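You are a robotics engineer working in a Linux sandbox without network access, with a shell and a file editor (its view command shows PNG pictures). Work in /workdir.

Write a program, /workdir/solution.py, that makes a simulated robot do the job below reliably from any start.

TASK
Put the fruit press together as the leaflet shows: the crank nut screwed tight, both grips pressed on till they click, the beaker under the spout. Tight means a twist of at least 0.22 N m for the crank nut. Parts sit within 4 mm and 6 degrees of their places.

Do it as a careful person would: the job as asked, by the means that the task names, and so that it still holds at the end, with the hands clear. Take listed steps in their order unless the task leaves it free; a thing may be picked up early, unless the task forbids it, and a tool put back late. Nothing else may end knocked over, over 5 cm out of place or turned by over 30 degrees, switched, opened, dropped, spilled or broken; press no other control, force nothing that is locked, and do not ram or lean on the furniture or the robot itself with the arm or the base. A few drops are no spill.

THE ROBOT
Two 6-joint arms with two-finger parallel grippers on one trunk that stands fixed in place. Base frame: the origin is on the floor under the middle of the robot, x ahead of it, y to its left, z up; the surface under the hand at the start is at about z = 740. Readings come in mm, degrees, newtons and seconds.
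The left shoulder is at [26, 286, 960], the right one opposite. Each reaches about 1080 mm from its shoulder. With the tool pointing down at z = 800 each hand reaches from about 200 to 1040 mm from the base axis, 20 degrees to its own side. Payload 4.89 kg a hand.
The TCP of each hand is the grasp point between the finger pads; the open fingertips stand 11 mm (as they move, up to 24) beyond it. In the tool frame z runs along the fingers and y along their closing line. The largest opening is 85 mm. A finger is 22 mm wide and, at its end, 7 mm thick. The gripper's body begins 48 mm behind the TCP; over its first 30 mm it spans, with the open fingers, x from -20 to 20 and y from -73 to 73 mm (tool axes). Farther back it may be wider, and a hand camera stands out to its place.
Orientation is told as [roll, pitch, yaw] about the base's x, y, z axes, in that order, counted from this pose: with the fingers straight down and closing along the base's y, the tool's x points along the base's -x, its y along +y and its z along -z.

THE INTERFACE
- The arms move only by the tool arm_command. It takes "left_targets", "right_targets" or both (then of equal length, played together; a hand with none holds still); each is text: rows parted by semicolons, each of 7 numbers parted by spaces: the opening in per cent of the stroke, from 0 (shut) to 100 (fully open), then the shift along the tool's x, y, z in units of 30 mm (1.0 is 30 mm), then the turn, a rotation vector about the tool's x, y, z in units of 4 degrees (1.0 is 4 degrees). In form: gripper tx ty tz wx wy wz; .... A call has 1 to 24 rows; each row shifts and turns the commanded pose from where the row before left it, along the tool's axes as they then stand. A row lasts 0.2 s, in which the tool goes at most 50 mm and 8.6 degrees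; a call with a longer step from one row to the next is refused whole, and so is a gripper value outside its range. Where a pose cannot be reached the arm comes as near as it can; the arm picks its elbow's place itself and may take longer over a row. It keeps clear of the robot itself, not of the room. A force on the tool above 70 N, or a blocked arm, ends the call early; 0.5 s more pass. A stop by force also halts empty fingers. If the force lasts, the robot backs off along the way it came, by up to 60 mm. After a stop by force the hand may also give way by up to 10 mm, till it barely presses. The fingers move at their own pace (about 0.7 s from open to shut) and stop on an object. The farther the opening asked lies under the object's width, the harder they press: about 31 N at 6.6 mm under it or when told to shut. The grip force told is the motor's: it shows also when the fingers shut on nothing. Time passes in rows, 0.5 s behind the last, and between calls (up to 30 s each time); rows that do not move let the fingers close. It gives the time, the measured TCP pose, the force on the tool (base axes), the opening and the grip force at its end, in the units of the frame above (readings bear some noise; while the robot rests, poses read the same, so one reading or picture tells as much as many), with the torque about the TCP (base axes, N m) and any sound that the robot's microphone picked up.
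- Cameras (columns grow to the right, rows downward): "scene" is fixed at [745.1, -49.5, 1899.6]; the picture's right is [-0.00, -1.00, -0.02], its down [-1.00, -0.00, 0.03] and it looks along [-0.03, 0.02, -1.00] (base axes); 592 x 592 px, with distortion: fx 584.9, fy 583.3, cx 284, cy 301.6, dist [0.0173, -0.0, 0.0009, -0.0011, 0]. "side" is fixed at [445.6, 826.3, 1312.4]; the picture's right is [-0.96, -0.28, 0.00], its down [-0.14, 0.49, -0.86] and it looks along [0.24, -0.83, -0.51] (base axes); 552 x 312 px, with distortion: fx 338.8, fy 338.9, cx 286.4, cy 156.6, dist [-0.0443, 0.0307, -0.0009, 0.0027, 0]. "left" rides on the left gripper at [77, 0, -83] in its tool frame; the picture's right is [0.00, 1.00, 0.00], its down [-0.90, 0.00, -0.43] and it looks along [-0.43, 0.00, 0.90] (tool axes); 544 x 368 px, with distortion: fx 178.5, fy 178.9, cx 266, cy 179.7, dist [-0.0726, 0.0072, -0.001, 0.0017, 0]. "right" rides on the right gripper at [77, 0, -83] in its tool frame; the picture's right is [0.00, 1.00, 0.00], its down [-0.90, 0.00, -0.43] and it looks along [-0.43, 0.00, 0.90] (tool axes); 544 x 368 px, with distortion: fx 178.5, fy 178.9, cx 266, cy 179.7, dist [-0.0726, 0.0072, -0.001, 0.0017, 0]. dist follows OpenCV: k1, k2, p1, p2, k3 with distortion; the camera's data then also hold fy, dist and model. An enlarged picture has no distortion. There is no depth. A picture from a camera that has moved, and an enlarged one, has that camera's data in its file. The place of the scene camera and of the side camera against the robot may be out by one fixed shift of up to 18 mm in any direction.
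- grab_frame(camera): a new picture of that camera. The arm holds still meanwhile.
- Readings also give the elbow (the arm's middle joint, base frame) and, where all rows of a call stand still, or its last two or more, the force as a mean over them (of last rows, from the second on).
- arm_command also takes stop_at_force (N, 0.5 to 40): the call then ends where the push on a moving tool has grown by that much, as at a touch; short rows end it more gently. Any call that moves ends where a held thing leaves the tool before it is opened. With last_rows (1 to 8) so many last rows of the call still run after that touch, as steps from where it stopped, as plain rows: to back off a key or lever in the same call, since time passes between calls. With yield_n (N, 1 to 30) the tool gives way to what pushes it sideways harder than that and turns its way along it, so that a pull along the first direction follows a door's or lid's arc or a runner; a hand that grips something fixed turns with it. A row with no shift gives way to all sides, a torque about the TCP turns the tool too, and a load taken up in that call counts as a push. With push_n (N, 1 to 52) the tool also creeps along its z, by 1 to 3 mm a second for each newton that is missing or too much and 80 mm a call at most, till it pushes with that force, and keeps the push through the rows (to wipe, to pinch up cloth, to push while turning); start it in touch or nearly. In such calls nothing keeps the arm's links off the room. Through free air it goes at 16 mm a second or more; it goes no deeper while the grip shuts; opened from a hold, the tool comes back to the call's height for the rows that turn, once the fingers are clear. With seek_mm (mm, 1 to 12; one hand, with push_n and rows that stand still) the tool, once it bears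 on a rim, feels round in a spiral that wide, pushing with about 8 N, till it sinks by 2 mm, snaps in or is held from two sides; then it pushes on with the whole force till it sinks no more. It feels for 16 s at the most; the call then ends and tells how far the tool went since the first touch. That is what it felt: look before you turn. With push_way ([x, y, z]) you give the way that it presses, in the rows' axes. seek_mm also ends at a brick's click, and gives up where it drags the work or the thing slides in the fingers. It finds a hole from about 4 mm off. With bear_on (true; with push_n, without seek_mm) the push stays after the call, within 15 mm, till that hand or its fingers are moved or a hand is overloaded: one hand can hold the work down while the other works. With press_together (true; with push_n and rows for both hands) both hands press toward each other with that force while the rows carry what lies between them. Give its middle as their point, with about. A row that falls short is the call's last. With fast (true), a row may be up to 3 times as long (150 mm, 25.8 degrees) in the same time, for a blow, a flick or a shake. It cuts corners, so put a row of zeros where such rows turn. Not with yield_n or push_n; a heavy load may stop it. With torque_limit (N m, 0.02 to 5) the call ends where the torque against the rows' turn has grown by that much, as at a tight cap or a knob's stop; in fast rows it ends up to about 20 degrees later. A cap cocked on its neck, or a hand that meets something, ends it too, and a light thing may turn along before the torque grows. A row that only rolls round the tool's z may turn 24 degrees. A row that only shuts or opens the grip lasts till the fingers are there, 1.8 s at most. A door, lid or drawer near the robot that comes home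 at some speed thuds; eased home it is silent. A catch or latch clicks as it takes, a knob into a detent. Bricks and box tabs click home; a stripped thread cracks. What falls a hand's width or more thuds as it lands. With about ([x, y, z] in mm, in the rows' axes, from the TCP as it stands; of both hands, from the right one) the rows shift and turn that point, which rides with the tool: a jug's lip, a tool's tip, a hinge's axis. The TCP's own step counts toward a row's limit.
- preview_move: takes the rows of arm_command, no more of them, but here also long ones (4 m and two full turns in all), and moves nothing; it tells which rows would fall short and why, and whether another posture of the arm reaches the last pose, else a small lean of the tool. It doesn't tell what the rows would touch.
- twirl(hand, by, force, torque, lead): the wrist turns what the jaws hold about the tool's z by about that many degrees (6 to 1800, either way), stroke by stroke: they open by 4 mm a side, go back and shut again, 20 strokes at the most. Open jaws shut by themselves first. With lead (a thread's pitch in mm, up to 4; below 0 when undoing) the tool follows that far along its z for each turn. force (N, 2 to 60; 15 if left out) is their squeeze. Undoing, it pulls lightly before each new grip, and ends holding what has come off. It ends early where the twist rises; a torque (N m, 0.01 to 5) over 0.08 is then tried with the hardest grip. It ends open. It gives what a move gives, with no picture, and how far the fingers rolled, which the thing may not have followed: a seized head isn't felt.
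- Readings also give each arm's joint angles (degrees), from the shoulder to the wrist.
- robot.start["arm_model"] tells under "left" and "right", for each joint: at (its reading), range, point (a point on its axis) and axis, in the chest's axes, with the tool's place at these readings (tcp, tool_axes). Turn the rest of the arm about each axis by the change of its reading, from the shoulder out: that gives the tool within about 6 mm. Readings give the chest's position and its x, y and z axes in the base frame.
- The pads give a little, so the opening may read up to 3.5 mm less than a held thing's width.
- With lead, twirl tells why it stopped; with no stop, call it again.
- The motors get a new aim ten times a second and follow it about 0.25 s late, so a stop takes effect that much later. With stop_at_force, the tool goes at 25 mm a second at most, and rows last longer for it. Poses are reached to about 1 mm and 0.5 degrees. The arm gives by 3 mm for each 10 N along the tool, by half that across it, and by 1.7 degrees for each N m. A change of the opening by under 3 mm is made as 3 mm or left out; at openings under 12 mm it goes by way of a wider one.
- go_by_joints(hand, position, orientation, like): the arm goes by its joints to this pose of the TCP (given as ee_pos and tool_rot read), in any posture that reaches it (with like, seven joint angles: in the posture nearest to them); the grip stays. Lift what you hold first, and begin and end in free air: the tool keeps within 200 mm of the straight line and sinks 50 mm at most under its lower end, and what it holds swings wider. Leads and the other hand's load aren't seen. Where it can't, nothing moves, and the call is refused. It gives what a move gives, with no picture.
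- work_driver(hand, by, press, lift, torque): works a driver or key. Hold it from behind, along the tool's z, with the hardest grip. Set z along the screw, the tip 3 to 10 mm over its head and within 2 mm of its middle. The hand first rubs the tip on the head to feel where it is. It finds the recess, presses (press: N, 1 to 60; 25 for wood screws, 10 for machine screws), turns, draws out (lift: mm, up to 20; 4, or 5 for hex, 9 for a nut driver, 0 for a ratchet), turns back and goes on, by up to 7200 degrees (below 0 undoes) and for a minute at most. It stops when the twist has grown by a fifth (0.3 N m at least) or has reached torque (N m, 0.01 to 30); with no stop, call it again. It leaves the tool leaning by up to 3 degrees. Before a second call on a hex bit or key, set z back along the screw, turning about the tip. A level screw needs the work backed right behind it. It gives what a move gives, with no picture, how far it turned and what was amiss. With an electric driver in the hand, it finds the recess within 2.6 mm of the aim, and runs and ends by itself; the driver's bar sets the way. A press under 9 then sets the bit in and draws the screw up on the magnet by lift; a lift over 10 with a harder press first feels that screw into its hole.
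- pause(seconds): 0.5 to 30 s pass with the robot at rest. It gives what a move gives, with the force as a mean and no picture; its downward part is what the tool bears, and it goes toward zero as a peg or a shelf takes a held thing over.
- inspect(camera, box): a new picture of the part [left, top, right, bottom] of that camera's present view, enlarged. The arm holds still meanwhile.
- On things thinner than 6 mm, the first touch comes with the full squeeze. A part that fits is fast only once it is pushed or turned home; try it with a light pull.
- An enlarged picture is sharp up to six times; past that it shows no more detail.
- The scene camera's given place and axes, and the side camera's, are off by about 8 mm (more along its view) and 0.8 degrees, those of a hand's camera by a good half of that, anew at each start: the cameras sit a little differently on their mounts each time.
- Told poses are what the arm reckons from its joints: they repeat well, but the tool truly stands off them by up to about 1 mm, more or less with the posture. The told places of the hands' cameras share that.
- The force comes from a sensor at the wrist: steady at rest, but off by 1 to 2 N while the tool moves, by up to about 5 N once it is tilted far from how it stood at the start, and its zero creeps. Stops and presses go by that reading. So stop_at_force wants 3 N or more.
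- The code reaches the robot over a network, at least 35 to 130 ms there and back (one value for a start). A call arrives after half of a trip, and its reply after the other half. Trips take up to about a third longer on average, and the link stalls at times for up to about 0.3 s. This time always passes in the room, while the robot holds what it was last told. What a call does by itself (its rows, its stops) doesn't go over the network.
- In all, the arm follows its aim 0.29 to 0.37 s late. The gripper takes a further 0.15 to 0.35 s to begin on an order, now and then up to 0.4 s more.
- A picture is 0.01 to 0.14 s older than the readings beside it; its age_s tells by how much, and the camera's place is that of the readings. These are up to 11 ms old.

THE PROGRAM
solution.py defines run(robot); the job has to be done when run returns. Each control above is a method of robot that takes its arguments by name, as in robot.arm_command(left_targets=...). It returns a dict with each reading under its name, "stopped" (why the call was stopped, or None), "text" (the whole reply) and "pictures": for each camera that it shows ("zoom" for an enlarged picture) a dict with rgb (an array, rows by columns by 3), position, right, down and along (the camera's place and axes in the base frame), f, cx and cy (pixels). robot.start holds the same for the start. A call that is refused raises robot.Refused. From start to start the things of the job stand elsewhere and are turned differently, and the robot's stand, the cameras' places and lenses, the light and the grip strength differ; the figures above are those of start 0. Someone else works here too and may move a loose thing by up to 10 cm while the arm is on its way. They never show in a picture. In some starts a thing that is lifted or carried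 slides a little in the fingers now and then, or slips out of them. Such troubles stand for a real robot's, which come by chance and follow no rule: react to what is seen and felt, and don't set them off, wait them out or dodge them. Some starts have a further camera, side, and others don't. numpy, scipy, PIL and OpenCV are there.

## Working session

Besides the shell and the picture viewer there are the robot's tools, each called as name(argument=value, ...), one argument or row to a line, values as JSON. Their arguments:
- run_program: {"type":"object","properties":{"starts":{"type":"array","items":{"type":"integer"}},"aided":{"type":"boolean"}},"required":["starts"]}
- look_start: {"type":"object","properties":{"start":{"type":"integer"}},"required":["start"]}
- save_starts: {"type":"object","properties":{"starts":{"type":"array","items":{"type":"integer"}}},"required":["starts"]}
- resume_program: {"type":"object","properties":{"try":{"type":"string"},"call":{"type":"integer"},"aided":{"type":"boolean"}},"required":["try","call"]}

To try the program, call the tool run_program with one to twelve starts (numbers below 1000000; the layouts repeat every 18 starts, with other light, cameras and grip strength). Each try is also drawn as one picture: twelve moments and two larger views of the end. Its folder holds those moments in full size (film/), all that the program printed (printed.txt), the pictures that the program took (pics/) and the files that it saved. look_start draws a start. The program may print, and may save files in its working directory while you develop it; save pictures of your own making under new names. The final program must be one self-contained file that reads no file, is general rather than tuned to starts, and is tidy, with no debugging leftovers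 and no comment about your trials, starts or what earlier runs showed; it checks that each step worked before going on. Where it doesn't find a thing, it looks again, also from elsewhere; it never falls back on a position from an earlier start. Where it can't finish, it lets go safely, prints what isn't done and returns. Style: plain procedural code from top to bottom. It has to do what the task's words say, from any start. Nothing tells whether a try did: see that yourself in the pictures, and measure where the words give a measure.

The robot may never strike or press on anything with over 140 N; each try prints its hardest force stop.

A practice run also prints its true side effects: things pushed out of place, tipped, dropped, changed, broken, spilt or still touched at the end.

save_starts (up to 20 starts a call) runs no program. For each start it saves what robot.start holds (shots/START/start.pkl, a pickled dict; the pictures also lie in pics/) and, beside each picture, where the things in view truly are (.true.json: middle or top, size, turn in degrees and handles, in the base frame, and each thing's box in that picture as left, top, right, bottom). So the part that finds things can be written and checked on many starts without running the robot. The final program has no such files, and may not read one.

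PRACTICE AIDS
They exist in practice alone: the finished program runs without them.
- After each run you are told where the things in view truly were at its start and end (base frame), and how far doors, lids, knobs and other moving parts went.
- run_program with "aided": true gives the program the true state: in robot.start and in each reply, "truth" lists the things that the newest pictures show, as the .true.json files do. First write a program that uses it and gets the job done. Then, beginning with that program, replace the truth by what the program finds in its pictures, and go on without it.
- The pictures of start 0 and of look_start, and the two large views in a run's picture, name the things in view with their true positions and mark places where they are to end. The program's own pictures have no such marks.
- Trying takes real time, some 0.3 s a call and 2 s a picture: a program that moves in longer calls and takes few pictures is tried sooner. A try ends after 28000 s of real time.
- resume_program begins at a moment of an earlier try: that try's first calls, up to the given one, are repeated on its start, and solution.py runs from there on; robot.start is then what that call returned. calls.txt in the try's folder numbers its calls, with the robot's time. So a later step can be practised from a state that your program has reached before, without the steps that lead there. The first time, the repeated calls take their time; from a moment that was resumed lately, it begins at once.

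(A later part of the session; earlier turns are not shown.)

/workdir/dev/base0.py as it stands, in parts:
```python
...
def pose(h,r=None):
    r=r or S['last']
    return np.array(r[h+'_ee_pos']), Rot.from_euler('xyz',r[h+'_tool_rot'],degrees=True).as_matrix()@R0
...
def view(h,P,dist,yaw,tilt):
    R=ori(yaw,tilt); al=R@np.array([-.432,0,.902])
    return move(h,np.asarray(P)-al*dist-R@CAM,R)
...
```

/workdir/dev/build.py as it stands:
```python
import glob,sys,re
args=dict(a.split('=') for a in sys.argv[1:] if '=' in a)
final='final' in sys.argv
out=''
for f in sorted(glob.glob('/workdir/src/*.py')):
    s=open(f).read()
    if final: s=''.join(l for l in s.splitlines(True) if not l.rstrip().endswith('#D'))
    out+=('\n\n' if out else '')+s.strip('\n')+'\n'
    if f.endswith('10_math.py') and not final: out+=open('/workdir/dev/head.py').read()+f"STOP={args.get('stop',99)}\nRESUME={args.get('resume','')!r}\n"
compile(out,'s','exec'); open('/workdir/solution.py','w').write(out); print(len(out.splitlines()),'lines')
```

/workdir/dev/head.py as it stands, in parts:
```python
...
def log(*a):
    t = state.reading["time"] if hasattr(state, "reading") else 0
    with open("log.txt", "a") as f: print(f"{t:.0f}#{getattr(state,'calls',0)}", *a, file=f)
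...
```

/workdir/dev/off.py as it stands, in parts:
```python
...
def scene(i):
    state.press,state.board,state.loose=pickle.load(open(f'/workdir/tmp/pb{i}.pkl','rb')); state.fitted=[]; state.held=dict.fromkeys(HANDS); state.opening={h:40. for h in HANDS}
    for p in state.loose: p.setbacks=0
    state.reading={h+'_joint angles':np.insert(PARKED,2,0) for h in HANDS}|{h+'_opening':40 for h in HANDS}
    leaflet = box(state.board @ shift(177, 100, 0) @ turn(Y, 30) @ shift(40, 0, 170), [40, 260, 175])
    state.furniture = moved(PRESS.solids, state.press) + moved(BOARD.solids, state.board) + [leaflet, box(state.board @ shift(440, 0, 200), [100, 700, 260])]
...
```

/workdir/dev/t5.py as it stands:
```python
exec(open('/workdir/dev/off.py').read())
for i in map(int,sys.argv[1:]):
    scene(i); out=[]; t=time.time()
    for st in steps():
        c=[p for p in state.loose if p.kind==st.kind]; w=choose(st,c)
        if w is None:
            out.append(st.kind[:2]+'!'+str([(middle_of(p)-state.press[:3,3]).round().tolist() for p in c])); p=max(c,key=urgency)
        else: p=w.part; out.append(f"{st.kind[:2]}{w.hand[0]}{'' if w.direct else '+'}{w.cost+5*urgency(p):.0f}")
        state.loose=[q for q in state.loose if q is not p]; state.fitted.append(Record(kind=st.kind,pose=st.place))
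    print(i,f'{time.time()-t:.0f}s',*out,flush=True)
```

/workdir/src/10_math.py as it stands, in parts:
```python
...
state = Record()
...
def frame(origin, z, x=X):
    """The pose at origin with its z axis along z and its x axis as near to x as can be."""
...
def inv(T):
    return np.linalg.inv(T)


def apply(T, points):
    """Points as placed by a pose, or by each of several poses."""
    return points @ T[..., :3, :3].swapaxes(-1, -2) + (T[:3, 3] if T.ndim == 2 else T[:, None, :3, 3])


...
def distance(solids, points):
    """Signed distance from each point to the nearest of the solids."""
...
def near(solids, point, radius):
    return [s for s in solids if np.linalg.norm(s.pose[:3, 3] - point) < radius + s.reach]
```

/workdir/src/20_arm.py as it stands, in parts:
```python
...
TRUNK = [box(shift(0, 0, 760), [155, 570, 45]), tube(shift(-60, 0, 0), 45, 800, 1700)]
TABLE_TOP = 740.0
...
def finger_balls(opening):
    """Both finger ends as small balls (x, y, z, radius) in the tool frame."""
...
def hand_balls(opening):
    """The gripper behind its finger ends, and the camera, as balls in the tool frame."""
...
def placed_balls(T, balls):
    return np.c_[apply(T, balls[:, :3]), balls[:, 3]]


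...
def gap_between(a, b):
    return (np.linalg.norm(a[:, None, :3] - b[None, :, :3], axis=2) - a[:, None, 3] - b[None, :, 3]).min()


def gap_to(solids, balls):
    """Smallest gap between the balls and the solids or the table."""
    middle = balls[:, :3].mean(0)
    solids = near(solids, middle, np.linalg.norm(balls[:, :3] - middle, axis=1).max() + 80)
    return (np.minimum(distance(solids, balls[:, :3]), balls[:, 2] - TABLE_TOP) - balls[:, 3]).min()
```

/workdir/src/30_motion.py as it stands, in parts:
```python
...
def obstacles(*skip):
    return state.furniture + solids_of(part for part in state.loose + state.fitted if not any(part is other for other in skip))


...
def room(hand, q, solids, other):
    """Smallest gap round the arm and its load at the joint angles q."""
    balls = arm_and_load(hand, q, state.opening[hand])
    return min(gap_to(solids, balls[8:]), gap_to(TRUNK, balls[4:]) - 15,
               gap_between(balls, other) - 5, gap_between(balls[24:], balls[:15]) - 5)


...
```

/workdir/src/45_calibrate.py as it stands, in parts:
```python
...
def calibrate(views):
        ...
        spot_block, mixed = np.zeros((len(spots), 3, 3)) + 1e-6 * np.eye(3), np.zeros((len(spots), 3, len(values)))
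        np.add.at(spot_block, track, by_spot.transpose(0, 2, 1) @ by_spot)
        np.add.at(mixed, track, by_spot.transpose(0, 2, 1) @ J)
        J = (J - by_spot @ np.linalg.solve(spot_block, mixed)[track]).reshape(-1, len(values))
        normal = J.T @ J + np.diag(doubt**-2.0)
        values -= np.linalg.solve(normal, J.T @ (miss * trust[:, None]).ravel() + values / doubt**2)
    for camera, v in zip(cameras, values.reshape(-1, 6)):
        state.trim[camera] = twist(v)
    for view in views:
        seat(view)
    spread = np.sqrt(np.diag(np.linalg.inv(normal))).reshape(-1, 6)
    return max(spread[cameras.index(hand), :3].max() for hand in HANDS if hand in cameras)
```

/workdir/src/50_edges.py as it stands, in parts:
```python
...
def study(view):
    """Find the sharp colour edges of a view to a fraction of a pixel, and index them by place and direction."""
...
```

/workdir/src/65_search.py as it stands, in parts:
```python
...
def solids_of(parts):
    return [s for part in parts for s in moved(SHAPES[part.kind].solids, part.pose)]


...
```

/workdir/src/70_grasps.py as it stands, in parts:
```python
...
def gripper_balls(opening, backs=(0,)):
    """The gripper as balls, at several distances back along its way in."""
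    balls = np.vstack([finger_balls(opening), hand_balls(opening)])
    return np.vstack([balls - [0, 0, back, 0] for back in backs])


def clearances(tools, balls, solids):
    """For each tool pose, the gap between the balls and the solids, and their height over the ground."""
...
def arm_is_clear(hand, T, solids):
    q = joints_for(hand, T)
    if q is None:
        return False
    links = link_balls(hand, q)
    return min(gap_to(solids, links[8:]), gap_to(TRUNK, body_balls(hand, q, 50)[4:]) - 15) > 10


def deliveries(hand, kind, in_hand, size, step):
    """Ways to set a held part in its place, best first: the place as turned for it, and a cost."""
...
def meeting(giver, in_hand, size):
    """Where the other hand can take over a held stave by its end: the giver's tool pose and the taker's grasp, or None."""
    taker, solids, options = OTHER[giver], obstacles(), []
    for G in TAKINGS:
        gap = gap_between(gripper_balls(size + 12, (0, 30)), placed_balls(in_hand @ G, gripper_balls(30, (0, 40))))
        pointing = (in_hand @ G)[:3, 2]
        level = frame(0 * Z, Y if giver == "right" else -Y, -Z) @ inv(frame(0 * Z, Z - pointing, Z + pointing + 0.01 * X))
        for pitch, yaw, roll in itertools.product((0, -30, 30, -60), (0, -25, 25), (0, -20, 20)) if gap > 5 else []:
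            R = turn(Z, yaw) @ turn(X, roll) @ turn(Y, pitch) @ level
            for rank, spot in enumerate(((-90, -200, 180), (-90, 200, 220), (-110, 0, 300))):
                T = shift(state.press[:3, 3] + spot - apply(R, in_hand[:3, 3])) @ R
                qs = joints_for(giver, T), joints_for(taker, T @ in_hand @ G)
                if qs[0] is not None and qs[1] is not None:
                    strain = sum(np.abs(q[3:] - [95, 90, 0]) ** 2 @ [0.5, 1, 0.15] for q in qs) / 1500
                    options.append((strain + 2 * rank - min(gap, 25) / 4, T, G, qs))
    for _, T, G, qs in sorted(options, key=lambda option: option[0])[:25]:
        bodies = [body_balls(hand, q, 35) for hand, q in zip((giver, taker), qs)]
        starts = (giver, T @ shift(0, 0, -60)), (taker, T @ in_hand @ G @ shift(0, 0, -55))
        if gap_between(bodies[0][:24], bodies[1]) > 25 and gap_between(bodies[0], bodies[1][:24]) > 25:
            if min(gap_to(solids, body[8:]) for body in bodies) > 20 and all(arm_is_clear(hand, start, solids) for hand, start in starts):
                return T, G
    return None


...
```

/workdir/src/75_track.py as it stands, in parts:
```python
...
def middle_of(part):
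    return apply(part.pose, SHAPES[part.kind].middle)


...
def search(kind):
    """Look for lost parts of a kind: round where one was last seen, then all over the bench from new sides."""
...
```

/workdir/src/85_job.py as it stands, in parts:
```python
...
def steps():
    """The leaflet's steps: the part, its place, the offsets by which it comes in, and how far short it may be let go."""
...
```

```bash
cd /workdir; export OMP_NUM_THREADS=1; cat > tmp/x.py <<'E'
exec(open('/workdir/dev/off.py').read())
scene(9); S=steps()
g=GRASPS['disc'][0]; tools=S[0].place@ALL_ROUND@g.pose
b=gripper_balls(42,(0,30)); print(clearances(tools,b,obstacles()))
pts=apply(tools[0],b[:,:3]); d=distance(obstacles(),pts)-b[:,3]; k=d.argmin(); print(b[k],d[k],pts[k]-state.press[:3,3])
p=[p for p in state.loose if p.kind=='stave' and abs(p.pose[1,3]-state.press[1,3]+137)<5][0]
print(p.pose, state.board[2,3])
gs=[(g,p.pose@S_@g.pose) for g in GRASPS['stave'] for S_ in STAVE_TURNS if g.size==31]; gs=[x for x in gs if x[1][2,2]<-.99]
tools=np.array([T for _,T in gs]); solids=[s for s in obstacles(p) if s.half[:2].min() < 170 or s.half[2] > 10]
print(clearances(tools,gripper_balls(45,(0,25)),solids)); print(clearances(tools,finger_balls(31),[])[1])
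print(clearances(tools,hand_balls(45),solids_of([p]))[0])
g=gs[1][0]; print(g.pose)
for G in TAKINGS: print(gap_between(gripper_balls(43,(0,30)),placed_balls(inv(g.pose)@G,gripper_balls(30,(0,40)))))
E
python tmp/x.py
```

```text
(array([9.68, 9.68, 9.68, 9.68, 9.68, 9.68, 9.68, 9.68, 9.68, 9.68, 9.68, 9.68, 9.68, 9.68, 9.68, 9.68, 9.68, 9.68, 9.68, 9.68, 9.68, 9.68, 9.68, 9.68]), array([76.26, 76.26, 76.26, 76.26, 76.26, 76.26, 76.26, 76.26, 76.26, 76.26, 76.26, 76.26, 76.26, 76.26, 76.26, 76.26, 76.26, 76.26, 76.26, 76.26, 76.26, 76.26, 76.26, 76.26]))
[10.5  27.5  21.36  0.5 ] 9.677330641268895 [-3.6  27.51 76.17]
[[  -0.02    0.      1.    387.12]
 [  -1.      0.     -0.02 -107.57]
 [  -0.     -1.      0.    757.39]
 [   0.      0.      0.      1.  ]] 751.1697433546511
(array([ -5.53,  -5.53,  -5.47,  -5.47,  -5.45,  -5.45,  -6.07,  -5.51,  -6.02,  -5.49,  -6.  ,  -5.21,  -4.64, -10.27,  -4.6 , -10.24,  -4.58,  -8.38,  -0.84, -11.87,   1.49, -10.37,   1.5 , -10.11,
         4.12, -11.87,   6.99, -10.33,   8.51, -11.67,   9.19, -12.13,  11.34, -10.31,  12.  , -11.98,  -5.53,  -5.53,  -5.47,  -5.47,  -5.45,  -5.45,  -6.07,  -5.51,  -6.02,  -5.49,  -6.  ,  -5.21,
        -4.64, -10.27,  -4.6 , -10.24,  -4.58,  -8.38,  -0.84, -11.87,   1.49, -10.37,   1.5 , -10.11,   4.12, -11.87,   6.99, -10.33,   8.51, -11.67,   9.19, -12.13,  11.34, -10.31,  12.  , -11.98]), array([-0.57, -0.57,  3.93,  3.93,  5.93,  5.93, -0.61, -0.53,  3.89,  3.97,  5.89,  5.97, -0.65, -0.48,  3.85,  4.02,  5.85,  6.02, -0.69, -0.44,  3.81,  4.06,  5.81,  6.06, -0.73, -0.41,  3.77,
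        4.09,  5.77,  6.09, -0.75, -0.38,  3.75,  4.12,  5.75,  6.12, -0.57, -0.57,  3.93,  3.93,  5.93,  5.93, -0.61, -0.53,  3.89,  3.97,  5.89,  5.97, -0.65, -0.48,  3.85,  4.02,  5.85,  6.02,
       -0.69, -0.44,  3.81,  4.06,  5.81,  6.06, -0.73, -0.41,  3.77,  4.09,  5.77,  6.09, -0.75, -0.38,  3.75,  4.12,  5.75,  6.12]))
[-2.28 -2.28  2.22  2.22  4.22  4.22 -2.33 -2.24  2.17  2.26  4.17  4.26 -2.37 -2.2   2.13  2.3   4.13  4.3  -2.41 -2.16  2.09  2.34  4.09  4.34 -2.45 -2.12  2.05  2.38  4.05  4.38 -2.47 -2.1   2.03
  2.4   4.03  4.4  -2.28 -2.28  2.22  2.22  4.22  4.22 -2.33 -2.24  2.17  2.26  4.17  4.26 -2.37 -2.2   2.13  2.3   4.13  4.3  -2.41 -2.16  2.09  2.34  4.09  4.34 -2.45 -2.12  2.05  2.38  4.05  4.38
 -2.47 -2.1   2.03  2.4   4.03  4.4 ]
[12. 12. 12. 12. 12. 12. 12. 12. 12. 12. 12. 12. 12. 12. 12. 12. 12. 12. 12. 12. 12. 12. 12. 12. 12. 12. 12. 12. 12. 12. 12. 12. 12. 12. 12. 12. 12. 12. 12. 12. 12. 12. 12. 12. 12. 12. 12. 12. 12.
 12. 12. 12. 12. 12. 12. 12. 12. 12. 12. 12. 12. 12. 12. 12. 12. 12. 12. 12. 12. 12. 12. 12.]
[[ 0.    1.    0.    0.  ]
 [ 0.    0.   -1.   15.15]
 [-1.    0.    0.    0.  ]
 [ 0.    0.    0.    1.  ]]
23.89202423086686
23.892024230866863
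23.89202423086686
23.89202423086686
```

```bash
cd /workdir; export OMP_NUM_THREADS=1; cat > tmp/x.py <<'E'
exec(open('/workdir/dev/off.py').read())
scene(9); S=steps()
g=GRASPS['disc'][0]
print(len(deliveries('right','disc',inv(g.pose),32,S[0])))
p=[p for p in state.loose if p.kind=='disc'][0]
tools=p.pose@ALL_ROUND@g.pose; solids=[s for s in obstacles(p) if s.half[:2].min() < 170 or s.half[2] > 10]
print(clearances(tools,gripper_balls(46,(0,25,55,90)),solids),clearances(tools,hand_balls(46),solids_of([p]))[0])
print([arm_is_clear('right',T,solids) for T in tools])
g=[g for g in GRASPS['stave'] if g.size==31 and not g.direct]
print([meeting('left',inv(x.pose),31) is not None for x in g[:9]])
E
python tmp/x.py
```

```text
22
(array([  7.65,   1.12,  12.  ,  12.  ,  12.  ,  -0.47,  -9.79, -10.11,  -2.19,  12.  ,  12.  ,  12.  ,  12.  ,  12.  ,  12.  ,  12.  ,  12.  ,  12.  ,  12.  ,  12.  ,  12.  ,  12.  ,  12.  ,  10.34]), array([10.87, 10.7 , 10.59, 10.55, 10.57, 10.66, 10.8 , 11.  , 11.24, 11.33, 11.08, 10.87, 10.7 , 10.59, 10.55, 10.57, 10.66, 10.81, 11.01, 11.25, 11.5 , 11.6 , 11.34, 11.09])) [12. 12. 12. 12. 12. 12. 12. 12. 12. 12. 12. 12. 12. 12. 12. 12. 12. 12. 12. 12. 12. 12. 12. 12.]
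[False, False, False, np.False_, np.False_, np.False_, np.False_, np.False_, np.False_, np.False_, np.False_, np.False_, np.False_, np.False_, np.False_, np.False_, np.False_, np.False_, np.False_, np.False_, np.False_, np.False_, np.False_, np.False_]
[True, True, True, True, True, True, True, True, True]
```

```bash
cd /workdir; export OMP_NUM_THREADS=1; cat > dev/ed.py <<'E'
def sub(f,a,b,n=1):
    import glob
    f=glob.glob(f'/workdir/src/{f}*')[0] if '/' not in f else f
    s=open(f).read(); assert a in s,(f,a); open(f,'w').write(s.replace(a,b,n))
def redo(f,name,text):
    """replace a top-level function"""
    import glob,re
    f=glob.glob(f'/workdir/src/{f}*')[0]; s=open(f).read()
    m=re.search(r'^def '+name+r'\(.*?(?=^\S|\Z)',s,re.S|re.M); assert m,(f,name)
    rest=s[m.end():]; text=text.strip('\n')
    open(f,'w').write(s[:m.start()]+(text+('\n\n\n' if rest else '\n') if text else '')+rest)
E
python - <<'E'
exec(open('/workdir/dev/ed.py').read())
redo('20','gap_to','''
def gap_to(solids, balls):
    """Smallest gap between the balls and the solids."""
    middle = balls[:, :3].mean(0)
    solids = near(solids, middle, np.linalg.norm(balls[:, :3] - middle, axis=1).max() + 80)
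    return (distance(solids, balls[:, :3]) - balls[:, 3]).min()
''')
sub('30','''    return min(gap_to(solids, balls[8:]), gap_to(TRUNK, balls[4:]) - 15,
''','''    return min(gap_to(solids, balls[8:]), gap_to(TRUNK, balls[4:]) - 15, (balls[:, 2] - balls[:, 3]).min() - TABLE_TOP,
''')
sub('70','''        level = frame(0 * Z, Y if giver == "right" else -Y, -Z) @ inv(frame(0 * Z, Z - pointing, Z + pointing + 0.01 * X))
        for pitch, yaw, roll in itertools.product((0, -30, 30, -60), (0, -25, 25), (0, -20, 20)) if gap > 5 else []:
''','''        if gap < 5:
            continue
        level = frame(0 * Z, Y if giver == "right" else -Y, -Z) @ inv(frame(0 * Z, Z - pointing, Z + pointing + 0.01 * X))
        for pitch, yaw, roll in itertools.product((0, -30, 30, -60), (0, -25, 25), (0, -20, 20)):
''')
sub('/workdir/dev/t5.py',"out.append(st.kind[:2]+'!'+str([(middle_of(p)-state.press[:3,3]).round().tolist() for p in c])); p=max(c,key=urgency)","p=max(c,key=urgency); out.append(st.kind[:2]+'!'+str((middle_of(p)-state.press[:3,3]).round().tolist())+str(len(c)))")
E
(python dev/t5.py 0 1 2 3 4 5 6 7 8 > tmp/o1 2>&1 & python dev/t5.py 9 10 11 12 13 14 15 16 17 > tmp/o2 2>&1; wait); cat tmp/o1 tmp/o2 | cut -c1-300
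```

```text
0 48s dir4 plr3 blr4 blr2 stl+7 stl+7 stl+8 stl+8 stl+9 stl+10 stl+10 stl+9 stl+10 st![-152.0, 267.0, 6.0]1
1 21s dir4 plr3 blr4 blr2 stl6 stl2 stl3 stl+9 stl+9 stl+8 stl+9 str+11 str+11 st![-132.0, 439.0, 1.0]1
2 26s dir4 plr3 blr5 blr2 stl3 stl3 stl4 stl+8 stl+8 stl+8 stl+9 stl+10 stl+9 stl+11
3 32s dir3 plr3 blr4 blr2 stl+7 stl+7 stl2 stl+9 stl+8 stl+8 stl+11 stl+22 st![-182.0, 49.0, 6.0]2 stl+8
4 23s dir3 plr3 blr4 blr5 stl4 stl3 stl2 stl2 stl+8 stl+8 stl+8 stl+9 stl+8 stl+10
5 30s dir3 plr4 blr4 blr2 stl2 stl2 stl+8 stl+7 stl+8 stl+9 stl+11 str+10 stl+10 stl+10
6 30s dir4 plr3 blr4 blr5 stl+7 stl+7 stl+7 stl+8 stl+8 stl+8 stl+9 stl+11 stl+11 stl+14
7 33s dir4 plr3 blr5 blr5 stl+7 stl+7 stl+7 stl+7 stl+8 str+9 stl+9 stl+10 stl+12 st![-224.0, 283.0, 7.0]1
8 38s dir3 plr3 blr4 blr5 stl2 stl2 stl2 stl+8 stl+9 st![-9.0, 148.0, 11.0]5 stl+12 stl+17 st![-154.0, 363.0, 6.0]2 st![-216.0, 442.0, 1.0]1
9 22s dir4 plr3 blr5 blr2 stl+9 stl+10 stl5 stl+9 stl+9 str+8 stl+8 stl+10 stl+8 st![-238.0, 402.0, -1.0]1
10 35s dir4 plr3 blr4 blr2 stl2 stl2 stl+8 stl+10 stl+9 stl+8 stl+9 str+9 stl+12 st![-161.0, 440.0, 1.0]1
11 32s dir3 plr4 blr4 blr2 stl3 stl+9 stl+10 stl+8 stl+9 stl+8 str+8 stl+7 stl+9 stl+12
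12 45s dir3 plr3 blr5 blr2 stl2 stl3 stl2 str+8 str+8 stl+11 stl+10 stl+9 stl+13 st![-152.0, 338.0, 5.0]1
13 27s dir3 plr3 blr5 blr2 stl+9 stl3 stl2 stl+8 str+8 stl+8 stl+8 stl+9 stl+11 stl+20
14 71s dir4 plr4 blr5 blr2 stl2 str+8 stl+9 stl+10 stl+9 stl+11 str+12 stl+16 stl+9 stl+17
15 19s dir3 plr3 blr4 blr2 stl2 stl2 stl2 stl+8 stl+9 stl+8 stl+8 stl+8 stl+9 stl+13
16 24s dir4 plr3 blr5 blr2 stl2 stl2 stl2 stl2 stl+8 stl+8 stl+9 stl+14 st![74.0, 197.0, 13.0]2 st![-187.0, 441.0, -1.0]1
17 18s dir4 plr3 blr5 blr2 stl10 stl2 stl2 stl2 stl+8 str+9 stl+8 stl+8 stl+9 st![-90.0, 321.0, 5.0]1
```

```bash
cd /workdir
python dev/build.py stop=8
```

```text
1690 lines
```

run_program(
  starts=[2,4,5,11],
)

```text
start 2: the program crashed; ended at 111 s after 82 calls; force stops 0; side effects: none; picture: runs/008_start2/film.png
truly, at the start (base frame, mm): drain disc middle [541.0, -149.0, 762.0], turned 90.0 degrees; pressing plate middle [569.0, -321.0, 765.0], turned -105.0 degrees; packing block middle [368.0, -123.0, 770.0], turned 166.0 degrees; packing block middle [375.0, -250.0, 770.0], turned -90.0 degrees; thrust washer middle [384.0, -386.0, 757.0], turned 72.0 degrees; oak stave middle [295.0, 449.0, 807.0], turned -152.0 degrees; oak stave middle [299.0, 237.0, 807.0], turned 71.0 degrees; oak stave middle [512.0, 263.0, 757.0], turned -89.0 degrees; oak stave middle [391.0, 173.0, 757.0], turned -140.0 degrees; oak stave middle [254.0, 104.0, 757.0], turned 32.0 degrees; oak stave middle [226.0, 446.0, 757.0], turned -35.0 degrees; oak stave middle [235.0, 138.0, 770.0], turned -43.0 degrees; oak stave middle [247.0, 52.0, 807.0], turned -130.0 degrees; oak stave middle [505.0, 215.0, 757.0], turned 73.0 degrees; oak stave middle [510.0,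 171.0, 757.0], turned 87.0 degrees; iron hoop middle [475.0, 360.0, 761.0], turned -90.0 degrees
truly, at the end (base frame, mm): drain disc middle [541.0, -149.0, 762.0], turned 90.0 degrees; pressing plate middle [569.0, -321.0, 765.0], turned -105.0 degrees; packing block middle [368.0, -123.0, 770.0], turned 166.0 degrees; packing block middle [375.0, -250.0, 770.0], turned -90.0 degrees; thrust washer middle [384.0, -386.0, 757.0], turned 72.0 degrees; oak stave middle [295.0, 449.0, 807.0], turned -152.0 degrees; oak stave middle [299.0, 237.0, 807.0], turned 71.0 degrees; oak stave middle [512.0, 263.0, 757.0], turned -89.0 degrees; oak stave middle [391.0, 173.0, 757.0], turned -140.0 degrees; oak stave middle [254.0, 104.0, 757.0], turned 32.0 degrees; oak stave middle [226.0, 446.0, 757.0], turned -35.0 degrees; oak stave middle [235.0, 138.0, 770.0], turned -43.0 degrees; oak stave middle [247.0, 52.0, 807.0], turned -130.0 degrees; oak stave middle [505.0, 215.0, 757.0], turned 73.0 degrees; oak stave middle [510.0, 171.0, 757.0], turned 87.0 degrees; iron hoop middle [475.0, 360.0, 761.0], turned -90.0 degrees
Traceback (most recent call last):
  File "solution.py", line 1676, in run
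    survey()
    ~~~~~~^^
  File "solution.py", line 1367, in survey
    update(views, state.board[:3, 3], 700)
    ~~~~~~^^^^^^^^^^^^^^^^^^^^^^^^^^^^^^^^
  File "solution.py", line 1376, in update
    found = find_parts(views, {kind: count for kind, count in wanted.items() if count > 0}, outside + state.fitted, inside, centre, radius + 25)
  File "solution.py", line 1087, in find_parts
    study(view).claimed = ~inside(at_height(view, view.edges, TABLE_TOP + 12), 1e3)
                                                  ^^^^^^^^^^
AttributeError: 'types.SimpleNamespace' object has no attribute 'edges'

start 4: the program crashed; ended at 115 s after 78 calls; force stops 0; side effects: none; picture: runs/008_start4/film.png
truly, at the start (base frame, mm): drain disc middle [751.0, -88.0, 762.0], turned 7.0 degrees; pressing plate middle [814.0, -247.0, 765.0], turned 0.0 degrees; packing block middle [646.0, -12.0, 770.0], turned -5.0 degrees; packing block middle [571.0, -154.0, 770.0], turned -81.0 degrees; thrust washer middle [673.0, -303.0, 756.0], turned -99.0 degrees; oak stave middle [529.0, 527.0, 757.0], turned 168.0 degrees; oak stave middle [554.0, 458.0, 807.0], turned -90.0 degrees; oak stave middle [690.0, 333.0, 757.0], turned -179.0 degrees; oak stave middle [569.0, 273.0, 799.0], turned 176.0 degrees; oak stave middle [534.0, 217.0, 757.0], turned 48.0 degrees; oak stave middle [578.0, 433.0, 773.0], turned -52.0 degrees; oak stave middle [664.0, 452.0, 807.0], turned 11.0 degrees; oak stave middle [731.0, 291.0, 757.0], turned 11.0 degrees; oak stave middle [754.0, 362.0, 807.0], turned -167.0 degrees; oak stave middle [531.0, 371.0, 766.0], turned -87.0 degrees; iron hoop middle [775.0, 460.0, 761.0], turned -90.0 degrees
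truly, at the end (base frame, mm): drain disc middle [751.0, -88.0, 762.0], turned 7.0 degrees; pressing plate middle [814.0, -247.0, 765.0], turned 0.0 degrees; packing block middle [646.0, -12.0, 770.0], turned -5.0 degrees; packing block middle [571.0, -154.0, 770.0], turned -81.0 degrees; thrust washer middle [673.0, -303.0, 756.0], turned -99.0 degrees; oak stave middle [529.0, 527.0, 757.0], turned 168.0 degrees; oak stave middle [554.0, 458.0, 807.0], turned -90.0 degrees; oak stave middle [690.0, 333.0, 757.0], turned -179.0 degrees; oak stave middle [569.0, 273.0, 799.0], turned 176.0 degrees; oak stave middle [534.0, 217.0, 757.0], turned 48.0 degrees; oak stave middle [578.0, 433.0, 773.0], turned -52.0 degrees; oak stave middle [664.0, 452.0, 807.0], turned 11.0 degrees; oak stave middle [731.0, 291.0, 757.0], turned 11.0 degrees; oak stave middle [754.0, 362.0, 807.0], turned -167.0 degrees; oak stave middle [531.0, 371.0, 766.0], turned -87.0 degrees; iron hoop middle [775.0, 460.0, 761.0], turned -90.0 degrees
Traceback (most recent call last):
  File "solution.py", line 1676, in run
    survey()
    ~~~~~~^^
  File "solution.py", line 1367, in survey
    update(views, state.board[:3, 3], 700)
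    ~~~~~~^^^^^^^^^^^^^^^^^^^^^^^^^^^^^^^^
  File "solution.py", line 1376, in update
    found = find_parts(views, {kind: count for kind, count in wanted.items() if count > 0}, outside + state.fitted, inside, centre, radius + 25)
  File "solution.py", line 1087, in find_parts
    study(view).claimed = ~inside(at_height(view, view.edges, TABLE_TOP + 12), 1e3)
                                                  ^^^^^^^^^^
AttributeError: 'types.SimpleNamespace' object has no attribute 'edges'

start 5: the program crashed; ended at 110 s after 82 calls; force stops 0; side effects: none; picture: runs/008_start5/film.png
truly, at the start (base frame, mm): drain disc middle [605.0, -127.0, 762.0], turned 9.0 degrees; pressing plate middle [545.0, -270.0, 765.0], turned -90.0 degrees; packing block middle [389.0, -64.0, 770.0], turned 1.0 degrees; packing block middle [416.0, -165.0, 770.0], turned -115.0 degrees; thrust washer middle [426.0, -355.0, 755.0], turned 31.0 degrees; oak stave middle [387.0, 518.0, 754.0], turned 99.0 degrees; oak stave middle [366.0, 299.0, 773.0], turned 91.0 degrees; oak stave middle [589.0, 267.0, 757.0], turned -179.0 degrees; oak stave middle [468.0, 213.0, 757.0], turned 125.0 degrees; oak stave middle [305.0, 30.0, 757.0], turned -148.0 degrees; oak stave middle [410.0, 439.0, 807.0], turned -106.0 degrees; oak stave middle [505.0, 280.0, 774.0], turned 65.0 degrees; oak stave middle [289.0, 187.0, 757.0], turned 59.0 degrees; oak stave middle [477.0, 261.0, 807.0], turned -131.0 degrees; oak stave middle [435.0, 255.0, 766.0], turned 140.0 degrees; iron hoop middle [525.0, 410.0, 761.0], turned -90.0 degrees
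truly, at the end (base frame, mm): drain disc middle [605.0, -127.0, 762.0], turned 9.0 degrees; pressing plate middle [545.0, -270.0, 765.0], turned -90.0 degrees; packing block middle [389.0, -64.0, 770.0], turned 1.0 degrees; packing block middle [416.0, -165.0, 770.0], turned -115.0 degrees; thrust washer middle [426.0, -355.0, 755.0], turned 31.0 degrees; oak stave middle [387.0, 518.0, 754.0], turned 99.0 degrees; oak stave middle [366.0, 299.0, 773.0], turned 91.0 degrees; oak stave middle [589.0, 267.0, 757.0], turned -179.0 degrees; oak stave middle [468.0, 213.0, 757.0], turned 125.0 degrees; oak stave middle [305.0, 30.0, 757.0], turned -148.0 degrees; oak stave middle [410.0, 439.0, 807.0], turned -106.0 degrees; oak stave middle [505.0, 280.0, 774.0], turned 65.0 degrees; oak stave middle [289.0, 187.0, 757.0], turned 59.0 degrees; oak stave middle [477.0, 261.0, 807.0], turned -131.0 degrees; oak stave middle [435.0, 255.0, 766.0], turned 140.0 degrees; iron hoop middle [525.0, 410.0, 761.0], turned -90.0 degrees
Traceback (most recent call last):
  File "solution.py", line 1676, in run
    survey()
    ~~~~~~^^
  File "solution.py", line 1367, in survey
    update(views, state.board[:3, 3], 700)
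    ~~~~~~^^^^^^^^^^^^^^^^^^^^^^^^^^^^^^^^
  File "solution.py", line 1376, in update
    found = find_parts(views, {kind: count for kind, count in wanted.items() if count > 0}, outside + state.fitted, inside, centre, radius + 25)
  File "solution.py", line 1087, in find_parts
    study(view).claimed = ~inside(at_height(view, view.edges, TABLE_TOP + 12), 1e3)
                                                  ^^^^^^^^^^
AttributeError: 'types.SimpleNamespace' object has no attribute 'edges'

start 11: the program crashed; ended at 114 s after 82 calls; force stops 0; side effects: none; picture: runs/008_start11/film.png
truly, at the start (base frame, mm): drain disc middle [571.0, -123.0, 762.0], turned 98.0 degrees; pressing plate middle [580.0, -297.0, 765.0], turned -70.0 degrees; packing block middle [403.0, -117.0, 770.0], turned 161.0 degrees; packing block middle [438.0, -238.0, 770.0], turned 113.0 degrees; thrust washer middle [317.0, -311.0, 757.0], turned 142.0 degrees; oak stave middle [351.0, 486.0, 757.0], turned 179.0 degrees; oak stave middle [365.0, 381.0, 768.0], turned -90.0 degrees; oak stave middle [308.0, 346.0, 807.0], turned -90.0 degrees; oak stave middle [356.0, 265.0, 771.0], turned -165.0 degrees; oak stave middle [283.0, 158.0, 757.0], turned 65.0 degrees; oak stave middle [367.0, 428.0, 773.0], turned -90.0 degrees; oak stave middle [322.0, 312.0, 773.0], turned -29.0 degrees; oak stave middle [349.0, 214.0, 757.0], turned -160.0 degrees; oak stave middle [461.0, 253.0, 757.0], turned -57.0 degrees; oak stave middle [407.0, -48.0, 757.0], turned 107.0 degrees; iron hoop middle [525.0, 410.0, 761.0], turned -90.0 degrees
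truly, at the end (base frame, mm): drain disc middle [571.0, -123.0, 762.0], turned 98.0 degrees; pressing plate middle [580.0, -297.0, 765.0], turned -70.0 degrees; packing block middle [403.0, -117.0, 770.0], turned 161.0 degrees; packing block middle [438.0, -238.0, 770.0], turned 113.0 degrees; thrust washer middle [317.0, -311.0, 757.0], turned 142.0 degrees; oak stave middle [351.0, 486.0, 757.0], turned 179.0 degrees; oak stave middle [365.0, 381.0, 768.0], turned -90.0 degrees; oak stave middle [308.0, 346.0, 807.0], turned -90.0 degrees; oak stave middle [356.0, 265.0, 771.0], turned -165.0 degrees; oak stave middle [283.0, 158.0, 757.0], turned 65.0 degrees; oak stave middle [367.0, 428.0, 773.0], turned -90.0 degrees; oak stave middle [322.0, 312.0, 773.0], turned -29.0 degrees; oak stave middle [349.0, 214.0, 757.0], turned -160.0 degrees; oak stave middle [461.0, 253.0, 757.0], turned -57.0 degrees; oak stave middle [407.0, -48.0, 757.0], turned 107.0 degrees; iron hoop middle [525.0, 410.0, 761.0], turned -90.0 degrees
Traceback (most recent call last):
  File "solution.py", line 1676, in run
    survey()
    ~~~~~~^^
  File "solution.py", line 1367, in survey
    update(views, state.board[:3, 3], 700)
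    ~~~~~~^^^^^^^^^^^^^^^^^^^^^^^^^^^^^^^^
  File "solution.py", line 1376, in update
    found = find_parts(views, {kind: count for kind, count in wanted.items() if count > 0}, outside + state.fitted, inside, centre, radius + 25)
  File "solution.py", line 1087, in find_parts
    study(view).claimed = ~inside(at_height(view, view.edges, TABLE_TOP + 12), 1e3)
                                                  ^^^^^^^^^^
AttributeError: 'types.SimpleNamespace' object has no attribute 'edges'
```

```bash
cd /workdir; python - <<'E'
exec(open('/workdir/dev/ed.py').read())
sub('65','''    for view in views:
        study(view).claimed =''','''    for view in map(study, views):
        view.claimed =''')
sub('/workdir/dev/build.py',"compile(out","""if not final: out+='''
_run = run
def run(robot):
    try: _run(robot)
    except Exception:
        import traceback; log("CRASH", traceback.format_exc()); print("CRASH")
    log("END cpu", round(time.process_time()))
'''
compile(out""")
E
python dev/build.py stop=8; cat runs/008_start*/log.txt
```

```text
1697 lines
113#82 bench scene [508.  92. 752.] 0.38340959673342173 0.6253092130701233 42 [500.3  79.8 751.9] 179.7813927273836
110#82 bench scene [440.  36. 752.] 0.3954404365789293 0.6258851592281163 42 [450.7  29.2 751.4] 179.99401458162706
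114#78 bench scene [756. 124. 752.] 0.47949396068732375 0.6073662717832001 40 [749.6 129.8 751.9] -179.90888807495995
110#82 bench scene [500.  72. 752.] 0.33314043364508683 0.5957830587605656 42 [499.3  80.  751.6] 179.8622481411121
```

run_program(
  starts=[2,4],
)

```text
start 2: the program ran to its end; ended at 396 s after 254 calls; force stops 0; side effects: fp stave1 is still touched; picture: runs/009_start2/film.png
truly, at the start (base frame, mm): drain disc middle [541.0, -149.0, 762.0], turned 90.0 degrees; pressing plate middle [569.0, -321.0, 765.0], turned -105.0 degrees; packing block middle [368.0, -123.0, 770.0], turned 166.0 degrees; packing block middle [375.0, -250.0, 770.0], turned -90.0 degrees; thrust washer middle [384.0, -386.0, 757.0], turned 72.0 degrees; oak stave middle [295.0, 449.0, 807.0], turned -152.0 degrees; oak stave middle [299.0, 237.0, 807.0], turned 71.0 degrees; oak stave middle [512.0, 263.0, 757.0], turned -89.0 degrees; oak stave middle [391.0, 173.0, 757.0], turned -140.0 degrees; oak stave middle [254.0, 104.0, 757.0], turned 32.0 degrees; oak stave middle [226.0, 446.0, 757.0], turned -35.0 degrees; oak stave middle [235.0, 138.0, 770.0], turned -43.0 degrees; oak stave middle [247.0, 52.0, 807.0], turned -130.0 degrees; oak stave middle [505.0, 215.0, 757.0], turned 73.0 degrees; oak stave middle [510.0, 171.0, 757.0], turned 87.0 degrees; iron hoop middle [475.0, 360.0, 761.0], turned -90.0 degrees
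truly, at the end (base frame, mm): drain disc middle [451.0, 30.0, 828.0], turned 106.0 degrees; pressing plate middle [451.0, 30.0, 851.0], turned -76.0 degrees; packing block middle [451.0, 30.0, 882.0], turned -156.0 degrees; packing block middle [451.0, 30.0, 918.0], turned -97.0 degrees; thrust washer middle [384.0, -386.0, 757.0], turned 72.0 degrees; oak stave middle [295.0, 449.0, 807.0], turned -152.0 degrees; oak stave middle [517.0, 32.0, 999.0], turned -87.0 degrees; oak stave middle [512.0, 263.0, 757.0], turned -89.0 degrees; oak stave middle [391.0, 173.0, 757.0], turned -140.0 degrees; oak stave middle [254.0, 104.0, 757.0], turned 32.0 degrees; oak stave middle [226.0, 446.0, 757.0], turned -35.0 degrees; oak stave middle [235.0, 138.0, 770.0], turned -43.0 degrees; oak stave middle [247.0, 52.0, 807.0], turned -130.0 degrees; oak stave middle [505.0, 215.0, 757.0], turned 73.0 degrees; oak stave middle [510.0, 171.0, 757.0], turned 87.0 degrees; iron hoop middle [475.0, 360.0, 761.0], turned -90.0 degrees
Not done: stave

start 4: the program ran to its end; ended at 513 s after 313 calls; force stops 0; side effects: fp stave6 is still touched; picture: runs/009_start4/film.png
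truly, at the start (base frame, mm): drain disc middle [751.0, -88.0, 762.0], turned 7.0 degrees; pressing plate middle [814.0, -247.0, 765.0], turned 0.0 degrees; packing block middle [646.0, -12.0, 770.0], turned -5.0 degrees; packing block middle [571.0, -154.0, 770.0], turned -81.0 degrees; thrust washer middle [673.0, -303.0, 756.0], turned -99.0 degrees; oak stave middle [529.0, 527.0, 757.0], turned 168.0 degrees; oak stave middle [554.0, 458.0, 807.0], turned -90.0 degrees; oak stave middle [690.0, 333.0, 757.0], turned -179.0 degrees; oak stave middle [569.0, 273.0, 799.0], turned 176.0 degrees; oak stave middle [534.0, 217.0, 757.0], turned 48.0 degrees; oak stave middle [578.0, 433.0, 773.0], turned -52.0 degrees; oak stave middle [664.0, 452.0, 807.0], turned 11.0 degrees; oak stave middle [731.0, 291.0, 757.0], turned 11.0 degrees; oak stave middle [754.0, 362.0, 807.0], turned -167.0 degrees; oak stave middle [531.0, 371.0, 766.0], turned -87.0 degrees; iron hoop middle [775.0, 460.0, 761.0], turned -90.0 degrees
truly, at the end (base frame, mm): drain disc middle [751.0, 130.0, 828.0], turned 30.0 degrees; pressing plate middle [750.0, 130.0, 851.0], turned 32.0 degrees; packing block middle [750.0, 130.0, 882.0], turned 9.0 degrees; packing block middle [749.0, 130.0, 918.0], turned -63.0 degrees; thrust washer middle [673.0, -303.0, 756.0], turned -99.0 degrees; oak stave middle [529.0, 527.0, 757.0], turned 168.0 degrees; oak stave middle [802.0, 92.0, 873.0], turned -125.0 degrees; oak stave middle [690.0, 333.0, 757.0], turned -179.0 degrees; oak stave middle [815.0, 129.0, 873.0], turned 91.0 degrees; oak stave middle [534.0, 217.0, 757.0], turned 48.0 degrees; oak stave middle [579.0, 432.0, 773.0], turned -52.0 degrees; oak stave middle [803.0,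 172.0, 999.0], turned 114.0 degrees; oak stave middle [731.0, 291.0, 757.0], turned 11.0 degrees; oak stave middle [754.0, 362.0, 807.0], turned -167.0 degrees; oak stave middle [531.0, 371.0, 765.0], turned -87.0 degrees; iron hoop middle [775.0, 460.0, 761.0], turned -90.0 degrees
Not done: stave
```

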